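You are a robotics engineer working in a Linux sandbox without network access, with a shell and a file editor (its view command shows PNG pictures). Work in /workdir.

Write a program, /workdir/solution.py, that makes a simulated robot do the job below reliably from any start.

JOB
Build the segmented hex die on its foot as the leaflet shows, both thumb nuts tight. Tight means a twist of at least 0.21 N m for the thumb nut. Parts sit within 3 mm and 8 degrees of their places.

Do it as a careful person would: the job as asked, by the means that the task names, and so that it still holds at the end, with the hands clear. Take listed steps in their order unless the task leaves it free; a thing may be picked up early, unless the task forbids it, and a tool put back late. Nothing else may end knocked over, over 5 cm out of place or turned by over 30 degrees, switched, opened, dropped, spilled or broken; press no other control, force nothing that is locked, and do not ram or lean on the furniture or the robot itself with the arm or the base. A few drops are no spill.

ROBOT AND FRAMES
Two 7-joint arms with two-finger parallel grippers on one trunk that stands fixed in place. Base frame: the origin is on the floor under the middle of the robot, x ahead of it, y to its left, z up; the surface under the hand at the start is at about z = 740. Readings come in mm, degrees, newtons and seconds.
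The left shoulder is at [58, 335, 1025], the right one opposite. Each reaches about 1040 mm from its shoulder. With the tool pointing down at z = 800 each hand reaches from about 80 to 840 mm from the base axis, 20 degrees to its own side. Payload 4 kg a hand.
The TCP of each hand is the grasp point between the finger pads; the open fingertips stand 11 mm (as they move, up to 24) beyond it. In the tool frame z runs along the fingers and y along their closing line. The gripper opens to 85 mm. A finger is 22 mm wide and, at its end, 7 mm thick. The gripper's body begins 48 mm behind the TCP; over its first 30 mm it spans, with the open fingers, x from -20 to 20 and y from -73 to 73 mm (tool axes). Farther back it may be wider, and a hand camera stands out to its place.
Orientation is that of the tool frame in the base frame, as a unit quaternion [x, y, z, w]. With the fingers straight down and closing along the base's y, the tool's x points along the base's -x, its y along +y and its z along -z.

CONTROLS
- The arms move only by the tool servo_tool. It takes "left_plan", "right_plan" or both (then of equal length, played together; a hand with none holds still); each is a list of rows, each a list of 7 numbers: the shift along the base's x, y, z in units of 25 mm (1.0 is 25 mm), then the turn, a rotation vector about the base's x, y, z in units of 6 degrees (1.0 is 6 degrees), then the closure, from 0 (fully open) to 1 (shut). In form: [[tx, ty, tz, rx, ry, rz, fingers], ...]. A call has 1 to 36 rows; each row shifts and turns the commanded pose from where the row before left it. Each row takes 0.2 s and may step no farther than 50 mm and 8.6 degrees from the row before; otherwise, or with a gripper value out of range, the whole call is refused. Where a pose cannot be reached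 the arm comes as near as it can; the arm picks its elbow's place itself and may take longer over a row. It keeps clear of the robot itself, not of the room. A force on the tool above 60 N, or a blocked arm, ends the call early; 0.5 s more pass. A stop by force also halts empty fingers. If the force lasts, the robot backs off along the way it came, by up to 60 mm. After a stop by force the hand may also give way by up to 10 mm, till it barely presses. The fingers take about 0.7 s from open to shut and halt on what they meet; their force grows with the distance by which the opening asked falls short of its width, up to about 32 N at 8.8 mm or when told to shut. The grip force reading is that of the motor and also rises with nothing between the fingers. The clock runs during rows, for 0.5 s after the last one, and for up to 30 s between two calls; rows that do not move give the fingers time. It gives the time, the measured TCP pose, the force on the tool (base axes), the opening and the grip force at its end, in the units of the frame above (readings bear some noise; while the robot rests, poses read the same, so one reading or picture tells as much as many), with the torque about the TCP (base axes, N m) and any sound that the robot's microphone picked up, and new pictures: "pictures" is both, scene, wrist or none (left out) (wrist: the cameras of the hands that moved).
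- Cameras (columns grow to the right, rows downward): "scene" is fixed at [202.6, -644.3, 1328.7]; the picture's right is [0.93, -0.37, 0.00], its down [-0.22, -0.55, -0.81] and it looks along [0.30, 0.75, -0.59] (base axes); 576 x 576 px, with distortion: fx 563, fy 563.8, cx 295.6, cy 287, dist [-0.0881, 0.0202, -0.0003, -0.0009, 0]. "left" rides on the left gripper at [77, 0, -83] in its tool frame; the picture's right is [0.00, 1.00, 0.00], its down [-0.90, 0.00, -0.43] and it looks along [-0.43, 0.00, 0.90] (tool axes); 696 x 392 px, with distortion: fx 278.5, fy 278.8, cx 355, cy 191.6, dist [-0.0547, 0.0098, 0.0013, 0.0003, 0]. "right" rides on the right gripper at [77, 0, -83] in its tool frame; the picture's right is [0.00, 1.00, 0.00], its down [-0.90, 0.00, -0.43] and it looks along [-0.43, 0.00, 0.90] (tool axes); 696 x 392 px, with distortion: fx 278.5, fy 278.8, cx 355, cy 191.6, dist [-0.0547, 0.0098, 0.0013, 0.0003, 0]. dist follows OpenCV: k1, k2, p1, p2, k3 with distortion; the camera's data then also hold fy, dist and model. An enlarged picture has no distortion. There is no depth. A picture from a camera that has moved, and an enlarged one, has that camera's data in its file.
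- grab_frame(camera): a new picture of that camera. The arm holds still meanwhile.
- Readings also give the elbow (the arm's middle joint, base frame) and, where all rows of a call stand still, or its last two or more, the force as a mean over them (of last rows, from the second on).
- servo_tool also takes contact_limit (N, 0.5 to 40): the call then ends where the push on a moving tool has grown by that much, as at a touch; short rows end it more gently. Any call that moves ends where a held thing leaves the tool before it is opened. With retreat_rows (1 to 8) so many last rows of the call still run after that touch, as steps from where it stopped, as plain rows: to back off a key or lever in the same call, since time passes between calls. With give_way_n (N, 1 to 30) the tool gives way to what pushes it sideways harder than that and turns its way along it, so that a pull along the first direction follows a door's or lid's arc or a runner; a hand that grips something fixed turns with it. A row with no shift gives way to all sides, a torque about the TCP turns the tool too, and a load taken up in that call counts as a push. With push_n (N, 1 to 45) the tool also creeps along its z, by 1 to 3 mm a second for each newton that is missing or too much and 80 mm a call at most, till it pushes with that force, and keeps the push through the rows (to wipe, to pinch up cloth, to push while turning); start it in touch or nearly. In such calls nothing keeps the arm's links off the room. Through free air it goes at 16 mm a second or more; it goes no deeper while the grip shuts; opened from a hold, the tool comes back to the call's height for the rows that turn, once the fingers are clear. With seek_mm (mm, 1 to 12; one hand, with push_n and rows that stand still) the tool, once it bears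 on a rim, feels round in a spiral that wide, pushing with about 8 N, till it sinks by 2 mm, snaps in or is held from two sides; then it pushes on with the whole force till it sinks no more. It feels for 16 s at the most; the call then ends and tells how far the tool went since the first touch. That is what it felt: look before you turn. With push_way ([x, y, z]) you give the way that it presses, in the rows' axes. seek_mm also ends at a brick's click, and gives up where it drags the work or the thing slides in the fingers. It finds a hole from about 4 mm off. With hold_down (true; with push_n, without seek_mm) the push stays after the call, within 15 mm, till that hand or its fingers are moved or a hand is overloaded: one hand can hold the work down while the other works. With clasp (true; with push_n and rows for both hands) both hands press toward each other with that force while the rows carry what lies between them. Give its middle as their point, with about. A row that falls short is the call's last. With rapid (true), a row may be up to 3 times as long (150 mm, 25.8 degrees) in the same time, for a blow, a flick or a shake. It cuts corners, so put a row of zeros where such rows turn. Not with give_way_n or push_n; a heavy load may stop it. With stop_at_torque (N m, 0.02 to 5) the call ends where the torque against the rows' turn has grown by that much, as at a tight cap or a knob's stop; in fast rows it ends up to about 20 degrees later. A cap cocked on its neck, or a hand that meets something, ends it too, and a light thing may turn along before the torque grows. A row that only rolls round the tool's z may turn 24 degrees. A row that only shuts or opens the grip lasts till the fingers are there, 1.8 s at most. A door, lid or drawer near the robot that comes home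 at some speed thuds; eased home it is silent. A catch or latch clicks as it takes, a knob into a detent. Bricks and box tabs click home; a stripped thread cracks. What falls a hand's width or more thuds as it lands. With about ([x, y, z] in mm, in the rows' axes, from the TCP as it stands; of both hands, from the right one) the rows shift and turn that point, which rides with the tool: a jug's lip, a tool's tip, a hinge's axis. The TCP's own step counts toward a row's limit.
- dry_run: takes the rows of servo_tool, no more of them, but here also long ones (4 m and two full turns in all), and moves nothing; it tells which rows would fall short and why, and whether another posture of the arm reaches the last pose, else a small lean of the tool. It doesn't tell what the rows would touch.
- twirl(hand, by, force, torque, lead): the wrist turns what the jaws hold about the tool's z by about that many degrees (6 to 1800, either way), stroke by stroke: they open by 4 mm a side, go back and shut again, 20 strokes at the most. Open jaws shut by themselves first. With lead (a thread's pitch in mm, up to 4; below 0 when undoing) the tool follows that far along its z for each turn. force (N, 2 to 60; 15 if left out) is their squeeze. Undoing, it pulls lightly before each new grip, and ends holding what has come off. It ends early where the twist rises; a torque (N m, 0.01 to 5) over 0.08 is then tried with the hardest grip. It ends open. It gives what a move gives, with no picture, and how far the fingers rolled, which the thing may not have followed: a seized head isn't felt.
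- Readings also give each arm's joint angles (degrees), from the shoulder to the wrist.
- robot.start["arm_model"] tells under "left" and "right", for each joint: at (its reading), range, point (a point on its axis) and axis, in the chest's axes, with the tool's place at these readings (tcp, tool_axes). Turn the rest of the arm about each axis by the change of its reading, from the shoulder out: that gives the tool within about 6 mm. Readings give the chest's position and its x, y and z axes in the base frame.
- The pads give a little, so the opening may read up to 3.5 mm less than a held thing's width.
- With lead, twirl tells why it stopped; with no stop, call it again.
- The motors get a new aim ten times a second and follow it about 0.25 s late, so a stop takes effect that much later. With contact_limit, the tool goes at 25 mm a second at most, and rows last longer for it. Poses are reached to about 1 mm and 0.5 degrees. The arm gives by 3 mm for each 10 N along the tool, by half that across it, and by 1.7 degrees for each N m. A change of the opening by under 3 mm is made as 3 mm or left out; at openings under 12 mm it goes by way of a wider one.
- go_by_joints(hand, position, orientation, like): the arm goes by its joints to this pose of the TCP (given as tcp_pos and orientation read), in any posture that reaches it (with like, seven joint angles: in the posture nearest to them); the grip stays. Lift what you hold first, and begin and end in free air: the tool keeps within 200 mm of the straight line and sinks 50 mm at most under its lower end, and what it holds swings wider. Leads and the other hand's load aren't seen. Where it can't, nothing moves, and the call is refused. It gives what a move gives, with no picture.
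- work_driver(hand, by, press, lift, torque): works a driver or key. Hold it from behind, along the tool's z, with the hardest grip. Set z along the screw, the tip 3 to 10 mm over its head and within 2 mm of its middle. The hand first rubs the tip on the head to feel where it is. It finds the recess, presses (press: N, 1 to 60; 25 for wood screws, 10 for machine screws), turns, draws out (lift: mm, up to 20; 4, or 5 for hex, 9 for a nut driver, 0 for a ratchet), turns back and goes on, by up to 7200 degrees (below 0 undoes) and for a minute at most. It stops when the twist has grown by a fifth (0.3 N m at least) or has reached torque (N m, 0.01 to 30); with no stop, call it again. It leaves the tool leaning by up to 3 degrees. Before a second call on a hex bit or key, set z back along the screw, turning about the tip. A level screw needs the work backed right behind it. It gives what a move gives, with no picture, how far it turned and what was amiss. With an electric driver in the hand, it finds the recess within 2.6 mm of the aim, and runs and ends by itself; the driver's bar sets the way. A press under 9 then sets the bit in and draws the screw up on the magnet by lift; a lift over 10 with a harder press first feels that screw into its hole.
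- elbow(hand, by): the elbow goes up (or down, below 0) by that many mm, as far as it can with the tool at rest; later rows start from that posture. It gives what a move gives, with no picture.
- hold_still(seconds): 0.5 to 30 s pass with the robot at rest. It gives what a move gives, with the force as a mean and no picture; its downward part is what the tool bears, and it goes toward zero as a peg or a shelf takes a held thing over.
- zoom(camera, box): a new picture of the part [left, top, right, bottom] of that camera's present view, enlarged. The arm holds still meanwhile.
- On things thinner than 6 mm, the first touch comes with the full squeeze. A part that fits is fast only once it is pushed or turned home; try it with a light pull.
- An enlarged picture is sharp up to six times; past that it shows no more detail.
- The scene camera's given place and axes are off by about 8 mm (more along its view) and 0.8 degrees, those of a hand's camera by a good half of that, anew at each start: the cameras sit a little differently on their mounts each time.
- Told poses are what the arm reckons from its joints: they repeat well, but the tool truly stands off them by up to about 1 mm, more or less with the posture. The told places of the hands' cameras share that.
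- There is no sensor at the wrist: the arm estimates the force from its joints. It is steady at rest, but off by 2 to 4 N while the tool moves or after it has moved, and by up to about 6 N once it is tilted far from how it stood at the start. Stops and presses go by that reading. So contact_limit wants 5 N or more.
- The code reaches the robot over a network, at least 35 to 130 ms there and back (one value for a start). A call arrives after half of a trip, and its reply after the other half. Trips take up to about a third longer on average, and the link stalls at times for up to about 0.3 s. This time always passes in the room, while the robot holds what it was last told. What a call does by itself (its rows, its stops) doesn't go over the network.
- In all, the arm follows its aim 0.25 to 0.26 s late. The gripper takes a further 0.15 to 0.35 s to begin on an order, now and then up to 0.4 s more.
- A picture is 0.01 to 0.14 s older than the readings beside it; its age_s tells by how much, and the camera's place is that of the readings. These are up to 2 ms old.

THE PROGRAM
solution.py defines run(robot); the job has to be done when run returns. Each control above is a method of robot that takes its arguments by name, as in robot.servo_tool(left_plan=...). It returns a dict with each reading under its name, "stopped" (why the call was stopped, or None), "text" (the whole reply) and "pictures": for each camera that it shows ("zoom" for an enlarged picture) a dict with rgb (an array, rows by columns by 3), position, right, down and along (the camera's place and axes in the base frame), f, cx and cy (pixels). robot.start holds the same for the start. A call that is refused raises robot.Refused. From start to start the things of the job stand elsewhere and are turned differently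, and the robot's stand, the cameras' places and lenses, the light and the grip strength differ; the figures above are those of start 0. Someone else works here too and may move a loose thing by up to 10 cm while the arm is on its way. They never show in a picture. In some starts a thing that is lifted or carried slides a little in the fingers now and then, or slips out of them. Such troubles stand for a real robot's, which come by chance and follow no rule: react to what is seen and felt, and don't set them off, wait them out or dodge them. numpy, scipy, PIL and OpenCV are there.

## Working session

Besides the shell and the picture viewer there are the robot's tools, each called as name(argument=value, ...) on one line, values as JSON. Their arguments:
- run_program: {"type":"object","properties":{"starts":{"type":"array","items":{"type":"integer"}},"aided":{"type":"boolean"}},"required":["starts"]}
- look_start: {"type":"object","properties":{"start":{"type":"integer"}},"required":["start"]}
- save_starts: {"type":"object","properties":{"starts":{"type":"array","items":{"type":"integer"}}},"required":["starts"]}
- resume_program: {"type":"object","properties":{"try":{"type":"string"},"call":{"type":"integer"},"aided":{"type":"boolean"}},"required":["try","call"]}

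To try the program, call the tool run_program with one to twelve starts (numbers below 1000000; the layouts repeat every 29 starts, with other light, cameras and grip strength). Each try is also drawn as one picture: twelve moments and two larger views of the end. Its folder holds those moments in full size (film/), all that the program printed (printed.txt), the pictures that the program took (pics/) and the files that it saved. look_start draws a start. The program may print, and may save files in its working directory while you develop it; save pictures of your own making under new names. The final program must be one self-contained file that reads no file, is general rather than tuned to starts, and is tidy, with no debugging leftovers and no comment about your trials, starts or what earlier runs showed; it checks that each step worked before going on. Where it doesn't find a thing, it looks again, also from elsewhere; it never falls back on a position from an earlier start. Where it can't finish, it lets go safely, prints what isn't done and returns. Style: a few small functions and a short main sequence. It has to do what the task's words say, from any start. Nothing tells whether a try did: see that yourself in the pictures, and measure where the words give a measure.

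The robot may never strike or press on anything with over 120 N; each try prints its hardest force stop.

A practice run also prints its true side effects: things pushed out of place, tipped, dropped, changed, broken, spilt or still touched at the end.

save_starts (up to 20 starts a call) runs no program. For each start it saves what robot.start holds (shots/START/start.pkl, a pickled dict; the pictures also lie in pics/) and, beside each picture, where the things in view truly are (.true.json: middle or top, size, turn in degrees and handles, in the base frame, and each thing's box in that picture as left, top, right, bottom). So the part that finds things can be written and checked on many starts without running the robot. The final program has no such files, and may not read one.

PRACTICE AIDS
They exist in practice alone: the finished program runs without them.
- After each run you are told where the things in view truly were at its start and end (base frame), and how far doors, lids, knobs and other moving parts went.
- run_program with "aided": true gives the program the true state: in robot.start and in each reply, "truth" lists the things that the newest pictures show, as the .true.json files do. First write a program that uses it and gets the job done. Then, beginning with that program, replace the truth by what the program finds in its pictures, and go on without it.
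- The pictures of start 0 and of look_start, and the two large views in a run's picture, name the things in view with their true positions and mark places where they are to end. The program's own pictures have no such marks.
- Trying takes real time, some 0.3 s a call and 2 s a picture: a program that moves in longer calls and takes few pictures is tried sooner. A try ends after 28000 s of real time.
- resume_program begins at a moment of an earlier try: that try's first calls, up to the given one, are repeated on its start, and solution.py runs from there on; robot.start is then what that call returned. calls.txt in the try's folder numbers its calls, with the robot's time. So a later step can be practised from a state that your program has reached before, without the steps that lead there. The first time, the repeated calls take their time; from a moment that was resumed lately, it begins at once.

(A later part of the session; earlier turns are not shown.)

```bash
cd /workdir && cat src/e_hand.py src/f_plan.py
```

```text
# ---------------------------------------------------------------- the arms

UPPER_ARM, FOREARM, WRIST = 420.8, 314.3, 309.5
DOWN = np.diag([-1.0, 1.0, -1.0])
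TOOL_AT_ZERO = np.diag([-1.0, -1.0, 1.0])
FULL_GAP = 85


class Trouble(Exception):
    """A step did not go as meant."""


class Hand:
    def __init__(self, robot, side):
        self.robot, self.side, self.sign = robot, side, 1 if side == "left" else -1
        model = robot.start["arm_model"][side]
        self.chest = pose(robot.start["chest position"], np.array(robot.start["chest axes"]).T)
        self.shoulder = np.array(model["point"][1])
        self.limits = np.array(model["range"])
        self.signs = np.array([-self.sign, 1, self.sign, 1, self.sign, 1, self.sign])
        self.mount, self.bias, self.closure = NOMINAL_MOUNT, np.zeros(3), 0.0
        self.load, self.other, self.offsets = None, None, []
        self.read(robot.start)
        self.aim = self.pose

    def read(self, reply):
        self.reply, key = reply, self.side + "_"
        self.pose = pose(self.bias + reply[key + "tcp_pos"], Rotation.from_quat(reply[key + "orientation"]).as_matrix())
        self.gap, self.joints = reply[key + "finger_gap"], np.array(reply[key + "joint angles"])

    def call(self, control, goal, **arguments):
        """Runs a control that should bring the tool to a goal; tells why it was stopped, if it was."""
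        try:
            self.read(getattr(self.robot, control)(**arguments))
        except self.robot.Refused as refusal:
            raise Trouble(f"{control} was refused: {refusal}") from None
        self.aim = self.pose if self.reply["stopped"] or max(apart(goal, self.pose)) > 5 else goal
        if self.load and self.gap < self.load.width - 5:
            name, self.load = self.load.part.name, None
            raise Trouble(f"the {name} has left the fingers")
        return self.reply["stopped"]

    def chain(self, joints):
        """The tool's pose, the elbow and the wrist at these joint angles."""
        q = joints * self.signs
        upper = turn(Z, q[0]) @ turn(Y, q[1])
        lower = upper @ turn(Z, q[2]) @ turn(Y, q[3])
        tool = lower @ turn(Z, q[4]) @ turn(Y, q[5]) @ turn(Z, q[6]) @ TOOL_AT_ZERO
        elbow = self.shoulder + UPPER_ARM * upper[:, 2]
        wrist = elbow + FOREARM * lower[:, 2]
        return self.chest @ pose(wrist + WRIST * tool[:, 2], tool), *moved(self.chest, [elbow, wrist])

    def posture(self, T, swivels=(15, 0, 30, -15, 45, -30, 60)):
        """The easiest joint angles that reach a pose and their strain, or None and infinity."""
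        T = inverse(self.chest) @ T
        span = T[:3, 3] - WRIST * T[:3, 2] - self.shoulder
        length, axis = np.linalg.norm(span), unit(span)
        best, least = None, np.inf
        if not 270 < length < UPPER_ARM + FOREARM - 8:
            return best, least
        along = (length ** 2 + UPPER_ARM ** 2 - FOREARM ** 2) / (2 * length)
        for swivel in swivels:
            out = turn(axis, -self.sign * swivel) @ unit(Z - axis * axis[2])
            elbow = axis * along + out * np.sqrt(UPPER_ARM ** 2 - along ** 2)
            q, frame = [], np.eye(3)
            for limb in (elbow, span - elbow, T[:3, 2]):
                x, y, z = frame.T @ unit(limb)
                q += [np.degrees(np.arctan2(y, x)), np.degrees(np.arccos(np.clip(z, -1, 1)))]
                frame = frame @ turn(Z, q[-2]) @ turn(Y, q[-1])
            roll = frame.T @ T[:3, :3] @ TOOL_AT_ZERO
            joints = np.r_[q, np.degrees(np.arctan2(roll[1, 0], roll[0, 0]))] * self.signs
            room = np.minimum(joints - self.limits[:, 0], self.limits[:, 1] - joints).min()
            strain = abs(swivel - 15) / 60 + max(0, 25 - room) / 8 + max(0, 25 - q[5]) / 8
            if room > 7 and strain < least:
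                best, least = joints, strain
        return best, least

    def line(self, T, step=25, **options):
        """Moves straight to a pose; tells why it was stopped, if it was."""
        shift, rotation = T[:3, 3] - self.aim[:3, 3], rotvec(T[:3, :3] @ self.aim[:3, :3].T)
        count = int(np.clip(np.ceil(max(np.linalg.norm(shift) / step, np.linalg.norm(rotation) / 7)), 1, 36))
        row = [*map(float, shift / count / 25), *map(float, rotation / count / 6), self.closure]
        return self.call("servo_tool", T, **{self.side + "_plan": [row] * count}, **options)

    def move(self, T, step=25):
        """Moves straight through free air."""
        stopped = self.line(T, step)
        if stopped:
            raise Trouble(f"the {self.side} hand was stopped: {stopped}")

    def feel(self, T, limit=6, step=2):
        """Moves gently toward a pose, till it meets something; tells how far it fell short."""
        self.line(T, step, contact_limit=limit)
        return apart(T, self.pose)[0]

    def roll(self, degrees, step=24, **options):
        """Turns the tool about its own z; tells why it was stopped, if it was."""
        count = int(np.ceil(abs(degrees) / step))
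        row = [0, 0, 0, *map(float, self.aim[:3, 2] * degrees / count / 6), self.closure]
        return self.call("servo_tool", self.aim @ pose(rotation=turn(Z, degrees)),
                         **{self.side + "_plan": [row] * count}, **options)

    def jump(self, T, joints):
        stopped = self.call("go_by_joints", T, hand=self.side, position=(T[:3, 3] - self.bias).tolist(),
                            orientation=Rotation.from_matrix(T[:3, :3]).as_quat().tolist(), like=joints.tolist())
        if stopped:
            raise Trouble(f"the {self.side} arm was stopped: {stopped}")

    def jaws(self, gap):
        closure = float(np.clip(1 - gap / FULL_GAP, 0, 1))
        if closure != self.closure:
            self.closure = closure
            self.line(self.aim)

    def outline(self):
        """Points all over the hand and what it holds, in the tool's frame."""
        points = tool_points(round(self.gap))
        return np.r_[points, self.load.hull] if self.load else points

    def view(self, point, span):
        """An enlarged picture about a point, `span` mm high there."""
        lens = self.robot.start["pictures"][self.side]
        seen = moved(inverse(self.pose @ self.mount), point)
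        size = np.array(lens["rgb"].shape[1::-1])
        half = size / 2 * np.clip(lens["f"] * span / seen[2] / size[1], 1 / 6, 1)
        middle = np.clip(seen[:2] / seen[2] * lens["f"] + [lens["cx"], lens["cy"]], half, size - half)
        box = np.round(np.r_[middle - half, middle + half]).astype(int).tolist()
        picture = self.robot.zoom(camera=self.side, box=box)["pictures"]["zoom"]
        axes = np.array([picture["right"], picture["down"], picture["along"]]).T
        rotation = Rotation.from_matrix(axes @ CAMERA_AXES.T).as_matrix()
        told = self.bias + picture["position"] - rotation @ NOMINAL_MOUNT[:3, 3]
        self.offsets.append(self.pose[:3, 3] - told)
        return View(picture, pose(told + np.mean(self.offsets[:8], 0), rotation), self.mount, self.gap)


def upright_tool(position, yaw):
    return pose(position, turn(Z, yaw) @ DOWN)


# ---------------------------------------------------------------- planning grips

BODY = np.array([[[-20, -76, -95], [20, 76, -48]], [[-43, -43, -260], [43, 43, -82]],
                 [[-57, -18, -123], [-31, 18, -83]], [[30, -24, -125], [101, 24, -82]],
                 [[30, -46, -166], [82, 46, -145]], [[-50, -50, -360], [50, 50, -260]]])
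PAD_HALF, PAD_LENGTH = 11, 37
SPARE_GAP = 8


def box_points(box, spacing):
    axes = [np.linspace(low, high, int(np.ceil((high - low) / spacing)) + 1) for low, high in box.T]
    points = np.stack(np.meshgrid(*axes), -1).reshape(-1, 3)
    return points[((points == box[0]) | (points == box[1])).any(1)]


@functools.lru_cache(None)
def tool_points(gap):
    """Points all over the hand, in the tool's frame."""
    fingers = [box_points(box, 4 if k % 5 < 2 else 9) for k, box in enumerate(finger_boxes(gap))]
    return np.concatenate(fingers + [box_points(box + [[-3], [3]], 14) for box in BODY])


def clearance(heights, T, points):
    """How far the points, moved by a pose, stay over a height map."""
    points = moved(T, points)
    return (points[:, 2] - height_at(heights, points)).min()


def way_out(tool):
    """The steepest direction in which open jaws leave what lies between them."""
    return unit(Z - tool[:3, 1] * tool[2, 1])


@functools.lru_cache(None)
def pinch(part, azimuth):
    """The width of a part between the jaws, the points that they touch on either side, and their middle."""
    closing = turn(Z, azimuth) @ Y
    shape, sides, extremes = part.shape, [], []
    for way in (closing, -closing):
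        short = (shape.points @ way).max() - shape.points @ way
        facing = np.maximum(shape.first @ way, shape.second @ way) > 0.96
        sides.append(shape.points[(short < 0.35) | facing & (short < 1.6) & (not part.round)])
        extremes.append(shape.points[short < 0.35].mean(0))
    return round(float(np.ptp(shape.points @ closing)), 1), sides, sum(extremes) / 2 * [1, 1, 0]


def grip(part, azimuth, pitch, height, depth):
    """The tool's pose in a part's frame, its tips `depth` beyond the point at `height` on the line of touch."""
    width, _, middle = pinch(part, azimuth)
    rotation = turn(Z, azimuth) @ turn(Y, pitch) @ DOWN
    return pose(middle + [0, 0, height] + rotation[:, 2] * (depth - tip_reach(width)), rotation)


def weakness(part, azimuth, G):
    """How poorly the pads hold a part: by how little they overlap it, and how far off its middle."""
    width, sides, _ = pinch(part, azimuth)
    worst = 0
    for side in sides:
        points = moved(inverse(G), side)
        behind = tip_reach(width) - points[:, 2]
        margins = np.minimum(PAD_HALF - np.abs(points[:, 0]), np.minimum(behind, PAD_LENGTH - behind))
        held = side[margins > 0]
        if len(held) < 3 or margins.max() < 1.2:
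            return np.inf
        span = np.ptp(held, axis=0).max()
        worst = max(worst, 3 / min(margins.max(), 5) + 8 / np.clip(span, 1, 16) + abs(held[:, 2].mean()) / 25)
    return worst


def room_to_take(heights, tool, width):
    """How far the hand stays over the obstacles as it comes in open and shuts."""
    open_points = tool_points(width + SPARE_GAP)
    return min(clearance(heights, tool, tool_points(width)), clearance(heights, tool, open_points),
               clearance(heights, shifted(tool, 12 * way_out(tool)), open_points))


def tilt_of(tool):
    return angle_between(tool[:3, 2], -Z)


class Move:
    """A way to take a thing: its pose, the tool's pose in its frame, and how it may be set down on the way."""

    def __init__(self, cost, T, G, width, downs=(), floor=False):
        self.cost, self.T, self.G, self.width, self.downs, self.floor = cost, T, G, width, downs, floor
        self.hand = self.joints = None


def building_grips(thing, heights):
    """The grips from which a thing can be built in straight away."""
    part, moves = thing.part, []
    for T, (rank, tip) in itertools.product(part.alike(thing.pose), enumerate(part.tips)):
        for azimuth in (part.pinches[0], part.pinches[0] + 180)[:1 + len(part.spins) % 2]:
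            G, width = grip(part, azimuth, 0, tip, 0), pinch(part, azimuth)[0]
            if tilt_of(T @ G) < 40 and room_to_take(heights, T @ G, width) > 0.8:
                moves.append(Move(rank + 2 * abs((T @ G)[2, 1]), T, G, width))
    return moves


def turning_grips(thing, heights):
    """The grips from which a thing can be set down upright or, failing that, nearer to it or somewhere else."""
    part, moves = thing.part, []
    for T, azimuth in itertools.product(part.alike(thing.pose)[::1 + part.round], part.pinches):
        lying = -T[2, :3]
        landings = [(0, -Z), (2, turn(Z, azimuth) @ X), (2, turn(Z, azimuth) @ -X)] if T[2, 2] < -0.5 else [(0, -Z)]
        closing = T[:3, :3] @ turn(Z, azimuth) @ Y
        if abs(closing[2]) > 0.2 or part.flips and T[2, 2] < -0.5:
            continue
        T = pose(T[:3, 3], aligning(closing, closing * [1, 1, 0]) @ T[:3, :3])
        for azimuth, pitch in itertools.product((azimuth, azimuth + 180)[:1 + len(part.spins) % 2], range(-180, 180, 5)):
            if tilt_of(T @ grip(part, azimuth, pitch, 0, 0)) > 50:
                continue
            width = pinch(part, azimuth)[0]
            for height, depth in itertools.product(np.linspace(-part.half, part.half, 3 if part.round else 9), (9, 5)):
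                tool = T @ grip(part, azimuth, pitch, height, depth)
                lift = max(0, 0.5 - room_to_take(heights, tool, width))
                G = inverse(T) @ shifted(tool, lift * Z)
                cost = weakness(part, azimuth, G) + tilt_of(tool) / 100
                for extra, down in landings + [(4, lying)] if cost < np.inf else ():
                    landed = landing_pose(part, down) @ G
                    room = moved(landed, tool_points(width))[:, 2].min()
                    if room > 1.5 and tilt_of(landed) < 76:
                        moves.append(Move(cost + extra + tilt_of(landed) / 100 + 1 / room, T, G, width, (down, lying),
                                          room_to_take(heights, shifted(tool, lift * Z), width) < 0.6 and weakness(part, azimuth, G) > 1.9))
                        break
    return sorted(moves, key=lambda move: move.cost)


def landing_pose(part, down):
    """A part's pose on a floor through the origin, with one of its own directions pointing down."""
    rotation = aligning(down, -Z)
    return pose([0, 0, -(part.shape.points @ rotation[2]).min()], rotation)


def free_spots(bench, heights, radius):
    """Places on the board with this much room around them."""
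    spots = moved(bench.foot, list(itertools.product(range(-260, 261, 20), range(-108, 109, 18), [BOARD_Z])))
    room = cv2.distanceTransform((heights < spots[0, 2] + 1).astype(np.uint8), cv2.DIST_L2, 5)
    return spots[height_at(room, spots) > radius]


def plan_landing(bench, heights, hand, part, G, width, down, start):
    """The tool's pose for setting a held part down on the board, or None."""
    spots = free_spots(bench, heights, part.shape.radius + 22)
    landed, options = landing_pose(part, down) @ G, []
    here = hand.chain(start)[0][:3, 3]
    for spot in spots[np.argsort(np.linalg.norm(spots - here, axis=1))]:
        for yaw in range(0, 360, 30):
            tool = pose(spot, turn(Z, yaw)) @ landed
            if clearance(heights, tool, tool_points(width + SPARE_GAP)) > 1:
                joints, strain = hand.posture(tool)
                if joints is not None and hand.posture(shifted(tool, [0, 0, 70]))[0] is not None:
                    options.append((strain + np.abs(joints - start).sum() / 200, len(options), tool))
        if len(options) > 60:
            break
    return min(options)[2] if options else None


def build_poses(part, place, G):
    """The tool's poses for building a part in, where the fingers keep off the studs."""
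    tools = [place @ spin @ G for spin in part.spins]
    if part in (P_RING, P_WASHER):
        tools = [tool for tool in tools if abs(tool[:3, 1] @ place[:3, 0]) < 0.6]
    return tools


def plan_move(bench, hands, thing, place):
    """The easiest way to take a thing toward its place with one of the hands, or None."""
    heights, options = widened(bench.obstacles(but=thing), 2), []

    def reached(moves):
        for move, (rank, hand) in itertools.product(moves, enumerate(hands)):
            tool = move.T @ move.G
            joints, strain = hand.posture(tool)
            if joints is not None and hand.posture(shifted(tool, 60 * way_out(tool)))[0] is not None:
                move = copy.copy(move)
                move.hand, move.joints = hand, joints
                move.cost += rank + strain + np.abs(joints - hand.joints).sum() / 600
                yield move

    ends = {}
    for move in reached(building_grips(thing, heights)):
        key = move.hand, move.G.tobytes()
        if key not in ends:
            ends[key] = [move.hand.posture(tool) for tool in build_poses(thing.part, place, move.G)]
        move.cost += min(strain + (np.abs(joints - move.joints).sum() / 400 if strain < np.inf else 0)
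                         for joints, strain in ends[key])
        if move.cost < np.inf:
            options.append(move)
    if options:
        return min(options, key=lambda move: move.cost)
    for move in sorted(itertools.islice(reached(turning_grips(thing, heights)), 80), key=lambda move: move.cost)[::4]:
        if plan_landing(bench, heights, move.hand, thing.part, move.G, move.width, move.downs[0],
                        move.joints) is not None:
            move.cost += 10
            return move
    return None
```

```bash
cd /workdir && cat src/g_move.py src/h_job.py
```

```text
# ---------------------------------------------------------------- getting about

def raised(T, height):
    return shifted(T, Z * max(0, height - T[2, 3]))


def swing_room(hand, joints, heights):
    """How far the hand stays over the obstacles on its way to these joint angles."""
    points, count = hand.outline(), int(np.abs(joints - hand.joints).max() / 2) + 3
    return min(clearance(heights, hand.chain(between)[0], points) for between in np.linspace(hand.joints, joints, count))


def swing(hand, goal, heights):
    """Takes a hand to a pose in free air, over the obstacles but no higher than needed."""
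    heights, lowest = widened(heights, 10), min(hand.pose[2, 3], goal[2, 3])
    for lift in (0, 35, 70, 110, 160, 220, 300):
        end = raised(goal, lowest + lift)
        joints = hand.posture(end)[0]
        if joints is None:
            continue
        if hand.pose[2, 3] < lowest + lift - 5:
            hand.move(raised(hand.aim, lowest + lift))
        if swing_room(hand, joints, heights) > 12:
            hand.jump(end, joints)
            return hand.move(goal) if end[2, 3] > goal[2, 3] else None
    raise Trouble(f"the {hand.side} hand finds no clear way")


def park(hand, heights):
    aside = upright_tool([380, 600 * hand.sign, 1080], 60 * hand.sign)
    if apart(aside, hand.pose)[0] > 30:
        swing(hand, aside, heights)


def travel(hand, goal, heights):
    park(hand.other, heights)
    swing(hand, goal, heights)


def close_views(hand, bench, point, span=130):
    """Two near pictures of a place, from different sides."""
    heights, stands, views = bench.obstacles(), [], []
    inward = unit((bench.foot[:3, 3] - point) * [1, 1, 0])
    for nudge, yaw in itertools.product((0, 40, 80), range(0, 360, 20)):
        tool = upright_tool(point + nudge * inward + (85 + span / 2) * Z, yaw)
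        joints, strain = hand.posture(tool)
        if joints is not None and clearance(heights, tool, tool_points(FULL_GAP)) > 20:
            stands.append((strain + nudge / 20, joints, tool))
    hand.jaws(FULL_GAP)
    while stands and len(views) < 2:
        tool = min(stands, key=lambda stand: stand[0] + np.abs(stand[1] - hand.joints).sum() / 300)[2]
        travel(hand, tool, heights)
        views.append(hand.view(point, span))
        stands = [stand for stand in stands
                  if angle_between(moved(stand[2], hand.mount[:3, 3]) - point, views[0].eye - point) > 7000 / (130 + span)]
    return views


# ---------------------------------------------------------------- learning the scene

TABLE_HEIGHT = 740
FREE = np.array([12, 12, 12, 3, 3, 5.0])


def wide_view(hand):
    return hand.view(moved(hand.pose, 300 * Z), 2000)


def find_foot(hands):
    """The foot's rough pose, with its x to the robot's right."""
    floor = np.full(MAP_SIZE, TABLE_HEIGHT + 270, np.float32)
    for aside in (None, 0, 150, 300):
        for hand in hands:
            if aside is not None:
                travel(hand, upright_tool([420, aside * hand.sign, 1080], 0), floor)
            foot = locate(P_FOOT, TABLE_HEIGHT + BOARD_Z - TABLE_Z, [wide_view(hand)],
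                          np.array([500, 0, TABLE_HEIGHT - TABLE_Z]), (7, 11), [10, 10, 10, 1, 1, 5])
            if foot.share > 0.48:
                along = foot.pose[:3, 0] * -np.sign(foot.pose[1, 0])
                return pose(foot.centre, aligning(X, along * [1, 1, 0]))
    raise Trouble("the foot is nowhere to be seen")


def hand_eye(sights, foot):
    """The camera's mount and the foot's pose that best explain some (view, pose seen) pairs."""
    def unpack(x):
        return NOMINAL_MOUNT @ twist(x[:6]), foot @ twist([x[6], x[7], 0, 0, 0, x[8]]), x[9]

    def residuals(x):
        (mount, flat, rise), errors = unpack(x), [x[:6] / [5, 5, 10, 0.01, 0.01, 0.01]]
        for view, seen in sights:
            local = view.back @ seen
            expected = inverse(view.tool @ mount) @ shifted(flat, rise * Z)
            gap, ray = expected[:3, 3] - local[:3, 3], unit(local[:3, 3])
            errors += [(gap - 0.8 * ray * (gap @ ray)) * 1400 / np.linalg.norm(local[:3, 3]),
                       rotvec(expected[:3, :3] @ local[:3, :3].T) / 0.15]
        return np.concatenate(errors)

    solution = least_squares(residuals, np.zeros(10), loss="soft_l1", x_scale=[1, 1, 1, .01, .01, .01, 1, 1, .01, 1])
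    mount, flat, rise = unpack(solution.x)
    return mount, shifted(flat, rise * Z)


def calibrate(hand, foot):
    """Finds how a hand's camera sits, by looking at the foot and touching it; gives the foot's pose."""
    heights, sights = Bench(foot).fixed, []
    for aside, rise, yaw in ((90, 220, 20), (-90, 220, 20), (-90, 220, 200), (90, 220, 200),
                             (0, 115, 260), (0, 115, 140), (0, 115, 20)):
        tool = upright_tool(foot[:3, 3] + [0, aside * hand.sign, rise], yaw * hand.sign)
        if hand.posture(tool)[0] is None:
            continue
        travel(hand, tool, heights)
        view = hand.view(foot[:3, 3] + 15 * Z, 170)
        rough = locate(P_FOOT, foot[2, 3] + BOARD_Z, [view], foot[:3, 3], (1, 1), [10, 10, 10, 2, 2, 5]).pose
        if rough is not None:
            rough = min((rough, rough @ pose(rotation=turn(Z, 180))), key=lambda T: apart(T, foot)[1])
            seen, (_, share) = polish(FOOT, rough, [view], FREE)
            sights += [(view, seen)] * bool(share > 0.45)
    if len(sights) < 4:
        raise Trouble(f"the {hand.side} camera does not show the foot well")
    mount, foot = hand_eye(sights, foot)
    hand.jaws(0)
    tips_on_top = upright_tool(foot[:3, 3] + tip_reach(0) * Z, 20 * hand.sign)
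    hand.move(shifted(tips_on_top, 25 * Z))
    if hand.feel(shifted(tips_on_top, -25 * Z)) < 3:
        raise Trouble("the foot is not where it was seen")
    error = hand.pose[2, 3] - tips_on_top[2, 3]
    hand.mount = shifted(mount, -error * Z)
    hand.move(shifted(tips_on_top, 100 * Z))
    return shifted(foot, error * Z)


def find_leaflet(bench, hand):
    """Marks the leaflet as an obstacle."""
    middle, views = bench.foot[:3, 3], []
    for aside in (100, -100, 0):
        tool = upright_tool(middle + [-60, aside * hand.sign, 320], 20 * hand.sign)
        if hand.posture(tool)[0] is not None:
            travel(hand, tool, bench.fixed)
            views.append(wide_view(hand))
        if len(views) > 1:
            leaflet = locate(P_LEAFLET, middle[2] + TABLE_Z + 5, views, middle + [270, 0, 100], (3, 7), [10, 10, 2, 1, 1, 5])
            note("leaflet", leaflet.share, leaflet.pose is not None and leaflet.centre)  #D
            if leaflet.share > 0.5:
                return bench.stand_leaflet(leaflet.pose)


def survey(bench, hands, spread=0):
    """Looks for the loose parts from three sides with each hand; `spread` widens the search."""
    middle, views = bench.foot[:3, 3], []
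    for hand in sorted(hands, key=lambda hand: abs(hand.pose[1, 3])):
        hand.jaws(FULL_GAP)
        for ahead, aside, yaw in ((-53, 50, 0), (-53, 310, 0), (53, 200, 180)):
            stands = [upright_tool(middle + [ahead + nudge, (aside + spread) * hand.sign, rise], yaw * hand.sign)
                      for rise in (340, 300) for nudge in (0, -60, 60)]
            tool = next((tool for tool in stands if hand.posture(tool)[0] is not None), None)
            if tool is not None:
                travel(hand, tool, bench.obstacles())
                views += [hand.view(middle + [x, (175 + spread) * hand.sign, -15], 250 + spread / 2)
                          for x in (-100 - spread / 4, 100 + spread / 4)]
    bench.identify(views, middle - 20 * Z, (6 + spread // 70, 11 + spread // 30))
    note("survey", [(t.part.name[-3:], t.share, np.round(t.centre).astype(int)) for t in bench.loose])  #D


def explore(hands):
    """Calibrates both hands on the foot and maps the bench."""
    foot = calibrate(hands[0], find_foot(hands))
    hands[1].bias = foot[:3, 3] - calibrate(hands[1], foot)[:3, 3]
    hands[1].aim = shifted(hands[1].aim, hands[1].bias)
    bench = Bench(foot)
    find_leaflet(bench, hands[1])
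    survey(bench, hands)
    return bench


# ---------------------------------------------------------------- handling the parts

class Load(Thing):
    """A thing between the fingers, with its pose in the tool's frame."""

    def __init__(self, part, place, width):
        super().__init__(part, place)
        self.width = width


IN_HAND = np.array([3, 0.4, 3, 1, 5, 1.5])


def measure_load(hand):
    """Finds how the held part sits between the fingers; gives the picture."""
    load, shape = hand.load, hand.load.part.shape
    picture = hand.view(moved(hand.pose, load.centre + 12 * Z), max(100, 2.2 * shape.radius))
    view = picture.from_tool()
    view.map_edges(load.centre)
    slides = np.array(list(itertools.product(np.arange(-9, 9.1), [0], np.arange(-6, 15.1, 1.5))))
    pads, trials = tip_reach(load.width) * Z, []
    for pitch in range(-30, 31, 3):
        tipped_pose = pose(pads, turn(Y, pitch)) @ shifted(load.pose, -pads)
        scores = sweep(shape, tipped_pose[:3, :3], tipped_pose[:3, 3] + slides, [view])
        trials.append((scores.max(), pitch, shifted(tipped_pose, slides[scores.argmax()])))
    fits = []
    for bonus, start in [(1.15, load.pose)] + [(1, trial[2]) for trial in sorted(trials, reverse=True)[:3]]:
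        T, (evidence, share) = polish(shape, fit(shape, start, [view], IN_HAND, COARSE[3:]), [view], IN_HAND, anchor=start)
        fits.append((evidence * bonus, share, T))
    _, share, T = max(fits, key=lambda result: result[0])
    note("load", share, T[:3, 3] - load.centre, rotvec(T[:3, :3] @ load.pose[:3, :3].T), [f[0] for f in fits], draw=(view, shape, T))  #D
    if share > 0.33:
        load.pose = T
    return picture


def take(bench, thing, move):
    """Picks a loose thing up, after a last look at it."""
    hand, part, tool = move.hand, thing.part, move.T @ move.G
    out = way_out(tool)
    travel(hand, shifted(tool, 45 * out), bench.obstacles())
    hand.jaws(move.width + SPARE_GAP)
    view, hiders = hand.view(thing.centre, max(100, 2.5 * part.shape.radius)), bench.hiders()
    seen = fit(part.shape, thing.pose, [view], np.array([1.5, 1.5, 0.3, 0.5, 0.5, 1]), COARSE[2:], hiders)
    bench.loose.remove(thing)
    note("last look", support(part.shape, seen, [view], hiders), seen[:3, 3] - thing.centre, draw=(view, part.shape, seen))  #D
    if support(part.shape, seen, [view], hiders)[1] < 0.35:
        raise Trouble(f"the {part.name} is no longer where it was")
    tool = shifted(tool, (seen[:3, 3] - thing.centre) * [1, 1, 0])
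    hand.move(shifted(tool, 30 * out))
    if hand.feel(tool, 10, 4) > 2.5:
        raise Trouble(f"the fingers met something on their way to the {part.name}")
    if move.floor:
        hand.feel(shifted(hand.aim, -5 * Z))
    hand.jaws(0)
    note("gripped", hand.gap, move.width, hand.pose[:3, 3] - tool[:3, 3], tilt_of(tool))  #D
    if not -4.5 < hand.gap - move.width < 2:
        raise Trouble(f"the fingers shut to {hand.gap:.0f} mm on the {part.name}")
    hand.load = Load(part, shifted(inverse(move.G), (tool[:3, 3] - hand.pose[:3, 3]) @ tool[:3, :3] * [1, 0, 1]), move.width)
    hand.move(shifted(hand.aim, 45 * out), 8)
    measure_load(hand)


def let_go(hand, spare, rise):
    """Opens the fingers by a little and draws them off the thing between them."""
    hand.load = None
    hand.jaws(hand.gap + spare)
    hand.move(shifted(hand.aim, rise * way_out(hand.aim)), 10)


def set_down(bench, hand, downs):
    """Puts the held part on a free place of the board, with one of these sides down."""
    load, heights = hand.load, bench.obstacles()
    for down in downs:
        tool = plan_landing(bench, widened(heights, 2), hand, load.part, inverse(load.pose), load.width, down, hand.joints)
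        if tool is not None:
            break
    else:
        raise Trouble(f"there is no way to set the {load.part.name} down")
    landed = tool @ load.pose
    travel(hand, shifted(tool, 22 * Z), heights)
    measure_load(hand)
    tool = landed @ inverse(load.pose)
    hand.move(shifted(tool, 12 * Z))
    hand.feel(shifted(tool, -4 * Z))
    note("landed", hand.pose[:3, 3] - tool[:3, 3], landed[:3, 3], tilt_of(tool))  #D
    bench.loose.append(Thing(load.part, hand.pose @ load.pose, 100, 1))
    let_go(hand, SPARE_GAP + 2, 50)


def easiest(hand, tools):
    """Of some poses of the tool, the one that the arm takes most easily."""
    def effort(tool):
        joints, strain = hand.posture(tool)
        return strain if joints is None else strain + np.abs(joints - hand.joints).sum() / 300

    tool = min(tools, key=effort, default=None)
    if tool is None or effort(tool) == np.inf:
        raise Trouble(f"the {hand.side} hand cannot reach the die with this grip")
    return tool


def line_up(bench, hand, place, over):
    """Holds the part exactly at an offset from its place, by sight; gives the place in the base frame."""
    foot = bench.foot
    for _ in range(3):
        before = hand.load.pose
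        view = measure_load(hand)
        hiders = [(hand.load.part.shape, hand.pose @ hand.load.pose)] + bench.hiders()[1:]
        foot = fit(FOOT, foot, [view], np.array([0.7, 0.7, 0.05, 0.02, 0.02, 0.05]), COARSE[4:], hiders, bench.foot)
        note("foot", foot[:3, 3] - bench.foot[:3, 3], support(FOOT, foot, [view], hiders), draw=(view, FOOT, foot))  #D
        hand.move(shifted(foot @ place, over) @ inverse(hand.load.pose))
        if max(apart(before, hand.load.pose)) < 2:
            break
    return foot @ place


def lower_into(bench, hand, place):
    """Brings the held part over its place and lowers it in; tells how high over its seat it has come to rest."""
    part = hand.load.part
    tool = easiest(hand, build_poses(part, bench.foot @ place, inverse(hand.load.pose)))
    place = inverse(bench.foot) @ tool @ hand.load.pose
    aside = 3 * tool[:3, :3] @ hand.load.pose[:3, 0] * (part is P_SEGMENT)
    over = aside + (part.entry + 7 + part.half - place[2, 3]) * Z
    travel(hand, shifted(tool, over), bench.obstacles())
    for attempt in range(3):
        seat = line_up(bench, hand, place, over)
        tool = seat @ inverse(hand.load.pose)
        if part is not P_SEGMENT or (hand.feel(shifted(tool, aside + 10 * Z), 8, 4) < 2
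                                     and hand.feel(shifted(tool, 10 * Z), 8, 1) < 2):
            hand.feel(shifted(tool, -3 * Z), 7, 1 if part is P_SEGMENT else 2)
        note("lowered", part.name, hand.pose[:3, 3] - tool[:3, 3], "tips", hand.pose[2, 3] - tip_reach(hand.gap) - bench.foot[2, 3])  #D
        if hand.pose[2, 3] - tool[2, 3] < part.fall + 1.5:
            return seat
        hand.move(raised(hand.aim, tool[2, 3] + over[2]), 6)
    raise Trouble(f"the {part.name} does not go into its place")


def screw_down(hand, seat):
    """Runs a nut that rests on its stud down the thread and tightens it."""
    height = (hand.pose @ hand.load.pose)[2, 3]
    hand.load = None
    for stroke in range(10):
        hand.jaws(36)
        yaw = np.degrees(np.arctan2(-hand.aim[1, 0], -hand.aim[0, 0]))
        hand.move(upright_tool([*seat[:2, 3], max(height, seat[2, 3] + 0.6) - 2 + tip_reach(27.4)], yaw))
        hand.roll(-160 - hand.joints[6] * hand.sign)
        hand.jaws(0)
        hand.line(shifted(hand.aim, -0.8 * Z))
        for k in range(3):
            r = hand.reply; s = hand.side + "_"
            note("nut", stroke, hand.pose[:3, 3] - seat[:3, 3], r[s + "contact_force"], r[s + "torque"], r[s + "finger_gap"], r[s + "finger_force"], hand.joints[6], r["stopped"], [(t["centre"], t.get("turn")) for t in r.get("truth") or [] if t["name"] == "thumb nut" and np.linalg.norm(t["centre"] - seat[:3, 3]) < 20])
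            hand.roll(107, **(dict(pictures="wrist") if k == 2 and stroke > 3 else {}))
        r = hand.reply
        note("nut end", stroke, hand.pose[:3, 3] - seat[:3, 3], r[s + "contact_force"], r[s + "torque"], r[s + "finger_gap"], r[s + "finger_force"], hand.joints[6], r["stopped"], [t for t in r.get("truth") or [] if t["name"] == "thumb nut" and np.linalg.norm(t["centre"] - seat[:3, 3]) < 20])
        height -= 1.25 * 321 / 360


def sits_right(bench, hand, step):
    """Looks whether a part sits in its place, and takes it as built if so."""
    part, place = PLACES[step][0], bench.foot @ PLACES[step][1]
    views, hiders = close_views(hand, bench, place[:3, 3]), bench.hiders()
    seen = fit(part.shape, place, views, np.array([2, 2, 2, 4, 4, 4.0]), COARSE, hiders)
    share, (distance, angle) = support(part.shape, seen, views, hiders)[1], apart(seen, place)
    note("sits", part.name, share, seen[:3, 3] - place[:3, 3], angle, draw=(views[-1], part.shape, seen))  #D
    if share > 0.35 and distance < 3.5 and angle < 11:
        bench.built[step] = Thing(part, place)
    return step in bench.built


def bother(thing, hand):
    """Ranks things: upright, well seen and near ones come first."""
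    return np.linalg.norm(thing.centre - hand.pose[:3, 3]) / 1000 - abs(thing.pose[2, 2]) - thing.share


def choose(bench, hands, step):
    """A loose thing for a step, seen from near by, and the way to take it."""
    part, place = PLACES[step]
    working = min(hands, key=lambda hand: abs(hand.pose[1, 3]))
    passed = []
    for _ in range(12):
        things = [thing for thing in bench.likely(part)
                  if all(np.linalg.norm(thing.centre - other) > 10 for other in passed)]
        if not things:
            break
        thing = min(things, key=lambda thing: bother(thing, working))
        hand = working if thing.centre[1] * working.sign > -60 else working.other
        found = bench.identify(close_views(hand, bench, thing.centre), thing.centre, (1, 1))
        passed.append(thing.centre)
        for thing in found:
            move = plan_move(bench, [hand, hand.other], thing, bench.foot @ place) if thing.part is part else None
            note("close", thing.part.name, thing.share, thing.centre, -thing.pose[2, :3], move and (move.hand.side, move.cost, move.downs, move.floor))  #D
            if move:
                return thing, move
    raise Trouble(f"no {part.name} can be taken")


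def advance(bench, hands, step):
    """Moves one part: into its place or, if it lies badly for that, into a better pose."""
    thing, move = choose(bench, hands, step)
    take(bench, thing, move)
    hand = move.hand
    if move.downs:
        return set_down(bench, hand, move.downs)
    seat = lower_into(bench, hand, PLACES[step][1])
    if thing.part is P_NUT:
        screw_down(hand, seat)
    let_go(hand, 3.2 if thing.part is P_SEGMENT else 6, 50)
    if not sits_right(bench, hand, step):
        raise Trouble(f"the {thing.part.name} does not sit in its place")


def recover(bench, hands):
    """Empties the hands and looks afresh at the place where the trouble was."""
    hand = min(hands, key=lambda hand: abs(hand.pose[1, 3]))
    point = np.r_[moved(hand.pose, 25 * Z)[:2], bench.foot[2, 3] - 15]
    if hand.load:
        return set_down(bench, hand, [-Z])
    if hand.pose[2, 3] < bench.foot[2, 3] + 90:
        let_go(hand, 6, 60)
    found = bench.identify(close_views(hand, bench, point, 240), point, (3, 3))
    note("around", [(t.part.name[-3:], t.share, np.round(t.centre).astype(int)) for t in found])  #D


def assemble(bench, hands):
    troubles = 0
    while len(bench.built) < len(PLACES) and troubles < 6:
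        step = min(set(range(len(PLACES))) - set(bench.built))
        step = snapshot(bench, hands, step)  #D
        try:
            if not bench.likely(PLACES[step][0]):
                survey(bench, hands, 50 * (troubles % 3))
            advance(bench, hands, step)
        except Trouble as trouble:
            print(f"Trying again: {trouble}.")
            troubles += 1
            recover(bench, hands)


def run(robot):
    hands = [Hand(robot, "right"), Hand(robot, "left")]
    hands[0].other, hands[1].other = hands[::-1]
    bench = restored(hands) or explore(hands)  #D
    assemble(bench, hands)
    for hand in hands:
        park(hand, bench.obstacles())
```

```bash
cd /workdir && cat tmp/dbg.py tmp/lib.py tmp/ed.py tmp/t9.py tmp/x1.py; ls runs; df -h /workdir; free -m; nproc
```

```text
import pickle, time, base64, traceback
np.set_printoptions(precision=2,suppress=True,linewidth=200)
LOG=[]; CALLS=[0]; T0=time.time(); STATE=None
def fmt(a):
    if isinstance(a,(float,np.floating)): return '%.2f'%a
    if isinstance(a,(tuple,list)): return '('+' '.join(map(fmt,a))+')'
    return str(a)
def note(*a,draw=None):
    print('[%d]'%CALLS[0],*map(fmt,a))
    if draw:
        v,S,T=draw; im=v.rgb.copy()
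        for u,w in v.project(moved(T,S.points[v.shown(S,T)])): cv2.circle(im,(int(u*4),int(w*4)),3,(255,0,0),-1,cv2.LINE_AA,2)
        cv2.imwrite('d%04d_%s.jpg'%(CALLS[0],a[0].replace(' ','')),im[...,::-1])
def things(ts): return [(PARTS.index(t.part),t.pose,t.evidence,t.share) for t in ts]
def snapshot(bench,hands,step):
    st=dict(call=CALLS[0],foot=bench.foot,leaflet=bench.leaflet,loose=things(bench.loose),built=dict(zip(bench.built,things(bench.built.values()))),hands=[(h.mount,h.bias,h.closure,h.aim,h.offsets[:8]) for h in hands])
    LOG.append(dict(tag='state',**st)); print('== call',CALLS[0],'step',step,'clock',hands[0].robot.last['clock'],'real %.0f cpu %.0f'%(time.time()-T0,time.process_time()))
    if time.time()-T0>CAP: raise SystemError('time cap')
    return ORDER(bench,hands,step)
def ORDER(bench,hands,step): return step
CAP=2000
def restored(hands):
    if STATE is None: return None
    st=pickle.loads(base64.b64decode(STATE)); b=Bench(st['foot'])
    if st['leaflet'] is not None: b.stand_leaflet(st['leaflet'])
    b.loose=[Thing(PARTS[k],*r) for k,*r in st['loose']]; b.built={s:Thing(PARTS[k],*r) for s,(k,*r) in st['built'].items()}
    for h,r in zip(hands,st['hands']): h.mount,h.bias,h.closure,h.aim,h.offsets=r; h.read(h.reply)
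    CALLS[0]=st['call']
    return b
class Proxy:
    def __init__(s,r): s.r=r; s.start=s.last=r.start; s.Refused=r.Refused; s.f=open('trace.txt','w')
    def __getattr__(s,n):
        def call(**k):
            try: r=getattr(s.r,n)(**k)
            except s.r.Refused as e: print('[%d] REFUSED'%CALLS[0],n,e); raise
            CALLS[0]+=1
            if n!='zoom':
                s.last=r; side=k.get('hand') or ('left' if 'left_plan' in k else 'right'); plan=np.array(k.get(side+'_plan',[[0]*7]))
                s.f.write('%d %s %s rows%d d%s c%.2f %s -> %s F%s gap%.1f %s\n'%(CALLS[0],n,side[0],len(plan),plan[:,:3].sum(0)*25,plan[-1,6],{a:b for a,b in k.items() if a not in(side+'_plan','hand','like','orientation')},r[side+'_tcp_pos'],r[side+'_contact_force'],r[side+'_finger_gap'],r['stopped'] or ''))
                extra=[l for l in r['text'].split('\n') if not l.startswith(('left_','right_','clock','chest','stopped')) and 'joints allow' not in l]
                if extra: s.f.write('      '+' | '.join(extra)+'\n')
                s.f.flush()
            return r
        return call
_view=Hand.view
def _logged(self,point,span):
    v=_view(self,point,span)
    LOG.append(dict(tag='view',call=CALLS[0],side=self.side,f=v.focal,c=v.centre,tool=v.tool,mount=v.mount,gap=v.gap,point=point,load=self.load and (PARTS.index(self.load.part),self.load.pose,self.load.width)))
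    return v
Hand.view=_logged
_run=run
def run(robot):
    try: _run(Proxy(robot))
    except Exception: print(traceback.format_exc())
    finally: pickle.dump(LOG,open('log.pkl','wb')); print('end real %.0f cpu %.0f calls %d'%(time.time()-T0,time.process_time(),CALLS[0]))
import pickle, glob, time, sys, json
import os
for _f in sorted(glob.glob('/workdir/src/*.py')): exec(compile(open(_f).read(),_f,'exec'))
np.set_printoptions(precision=2,suppress=True,linewidth=200)
def load(run): return pickle.load(open(f'/workdir/runs/{run}/log.pkl','rb'))
def mkview(e,mount=None): return View(e['pic'],e['tool'],e['mount'] if mount is None else mount,e['gap'])
def mont(ims,name,cols=2):
    h,w=max(i.shape[0] for i in ims),max(i.shape[1] for i in ims); rows=(len(ims)+cols-1)//cols; o=np.zeros((rows*h,cols*w,3),np.uint8)
    for k,i in enumerate(ims): o[k//cols*h:k//cols*h+i.shape[0],k%cols*w:k%cols*w+i.shape[1]]=i
    cv2.imwrite(name,o[...,::-1])
def draw(v,items,sc=1,im=None,col=(255,0,0)):
    im=cv2.resize(v.rgb,None,fx=sc,fy=sc,interpolation=cv2.INTER_CUBIC) if im is None else im
    for S,T in items:
        idx=v.shown(S,T)
        for u,w in v.project(moved(T,S.points[idx])): cv2.circle(im,(int(round((u+.5)*sc*4-2)),int(round((w+.5)*sc*4-2))),2,col,-1,cv2.LINE_AA,2)
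    return im
def crop(v,im,p,mm,size=230):
    sc=im.shape[1]/v.rgb.shape[1]; u=(v.project(np.array(p,float))+.5)*sc-.5; k=size/(mm*v.scale(p)*sc)
    return cv2.warpAffine(im,np.array([[k,0,size/2-k*u[0]],[0,k,size/2-k*u[1]]]),(size,size),flags=cv2.INTER_CUBIC)
NAMES={'carbide segment':P_SEGMENT,'stress ring':P_RING,'hexagon setting bar':P_BAR,'face washer':P_WASHER,'clamp plate':P_PLATE,'thumb nut':P_NUT}
def tilt(T): return angle_between(T[:3,2],Z)
def match(th,truth):
    c=[t for t in truth if NAMES.get(t['name']) is th.part]; t=min(c,key=lambda t:np.linalg.norm(th.centre-t['centre'])); return t,np.linalg.norm(th.centre-t['centre'])
def views_of(run):
    out={}
    for e in load(run):
        if e['tag']=='view': out[e['call']]=e
    return out
def getview(run,e):
    rgb=cv2.imread(f"/workdir/runs/{run}/pics/{PICNO(run,e['call']):03d}_zoom.png")[...,::-1].copy()
    return View(dict(rgb=rgb,f=e['f'],cx=e['c'][0],cy=e['c'][1]),e['tool'],e['mount'],e['gap'])
def PICNO(run,call): return call
def state(run,call=None):
    st=[e for e in load(run) if e['tag']=='state' and (call is None or e['call']<=call)][-1]; b=Bench(st['foot'])
    if st['leaflet'] is not None: b.stand_leaflet(st['leaflet'])
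    b.loose=[Thing(PARTS[k],*r) for k,*r in st['loose']]; b.built={s:Thing(PARTS[k],*r) for s,(k,*r) in st['built'].items()}
    return b
def note(*a,**k): pass
def all_views(run,only=None):
    V=[e for e in load(run) if e['tag']=='view']; P=sorted(glob.glob(f'/workdir/runs/{run}/pics/*zoom.png'),key=lambda p:int(os.path.basename(p).split('_')[0])); out={}
    for e,p in zip(V,P):
        if only is None or only(e['call']):
            out[e['call']]=View(dict(rgb=cv2.imread(p)[...,::-1].copy(),f=e['f'],cx=e['c'][0],cy=e['c'][1]),e['tool'],e['mount'],e['gap']); out[e['call']].e=e
    return out
def sub(p,a,b):
    p='/workdir/src/'+p; s=open(p).read(); assert s.count(a)>=1,(p,a); open(p,'w').write(s.replace(a,b))
def between(p,a,b,new):
    p='/workdir/src/'+p; s=open(p).read(); i=s.index(a); j=s.index(b,i) if b else len(s); open(p,'w').write(s[:i]+new+s[j:])
exec(open('tmp/lib.py').read())
MO=pickle.load(open('tmp/mounts.pkl','rb')); ims=[]
class Rb: pass
for st in map(int,sys.argv[1:]):
    L=load(f'007_start{st}'); truth=L[-1]['things']; F=MO[st,'right'][1]; t0=time.time(); B=Bench(F)
    rb=Rb(); rb.start=pickle.load(open(f'shots/{st}/start.pkl','rb')); H=[Hand(rb,'right'),Hand(rb,'left')]
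    if not os.path.exists(f'tmp/bench{st}.pkl'):
        V=[mkview(e,MO[st,e['side']][0]) for e in L if e['tag']=='over' or e['tag']=='sur' and e['vantage']==1]
        f=locate(P_LEAFLET,745,V,F[:3,3]+[270,0,100],(2,5),np.array([10,10,2,1,1,5.])); B.stand_leaflet(f.pose)
        V=[mkview(e,MO[st,e['side']][0]) for e in L if e['tag']=='sur']
        fo=B.identify(V,F[:3,3]-[0,0,20],(6,11))
        C=[e for e in L if e['tag']=='close']
        for a,b in zip(C[::2],C[1::2]):
            B.identify([mkview(e,MO[st,e['side']][0]) for e in (a,b)],np.array(a['thing']['centre']),(1,1))
        pickle.dump((f.pose,[(PARTS.index(t.part),t.pose,t.evidence,t.share) for t in B.loose]),open(f'tmp/bench{st}.pkl','wb'))
    lp,ls=pickle.load(open(f'tmp/bench{st}.pkl','rb')); B.stand_leaflet(lp); B.loose=[Thing(PARTS[k],*r) for k,*r in ls]
    print(st,len(B.loose),['%s %.2f %s'%(t.part.name,t.share,t.centre) for t in B.loose if match(t,truth)[1]>3])
    for part in PARTS:
        for t in B.likely(part):
            t0=time.time(); place=F@[p for q,p in PLACES if q is part][0]; m=plan_move(B,H,t,place)
            if m is None: print('   NO PLAN',part.name,t.centre,t.pose[2,:3])
            elif m.downs or m.cost>2.5 or tilt(t.pose)>5:
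                tool=m.T@m.G; s='   %s %s down%s %s cost %.1f tilt %.0f w %.1f'%(part.name,t.centre-F[:3,3],-t.pose[2,:3],m.hand.side,m.cost,tilt_of(tool),m.width)
                if m.downs:
                    la=plan_landing(B,widened(B.obstacles(t),2),m.hand,part,m.G,m.width,m.downs[0],m.joints)
                    s+=' -> down %s land %s axis %s tip %s'%(m.downs[0],la[:3,3]-F[:3,3],la[:3,2],moved(m.G,[0,0,tip_reach(m.width)]))
                print(s,'%.1fs'%(time.time()-t0))
CAP=800; MODE=[]
def bother(thing,hand): return abs(thing.pose[2,2])*(thing.part.flips or thing.pose[2,2]>0)-thing.share
def ORDER(bench,hands,step):
    bad=[t for p in PARTS for t in bench.likely(p) if t.share>.5 and (abs(t.pose[2,2]) if p.flips else t.pose[2,2])<.77]
    if not MODE: MODE.append(bool(bad))
    if bad: return [k for k in range(12) if PLACES[k][0] is bad[0].part and k not in bench.built][0]
    if MODE[0]: return step
    if 10 in bench.built: raise SystemError('done')
    return min({9,10}-set(bench.built))
002_start0
003_start0
004_start0
005_start0
006_start0
006_start10
006_start13
006_start2
007_start0
007_start1
007_start12
007_start17
007_start4
007_start5
007_start6
007_start8
008_start11
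008_start13
009_start0
009_start1
009_start11
009_start12
009_start13
009_start17
009_start4
009_start5
009_start6
009_start8
Filesystem      Size  Used Avail Use% Mounted on
/dev/vda        252G  2.4G   79G   3% /
               total        used        free      shared  buff/cache   available
Mem:            3984         355        3522          13         326        3629
Swap:              0           0           0
2
```

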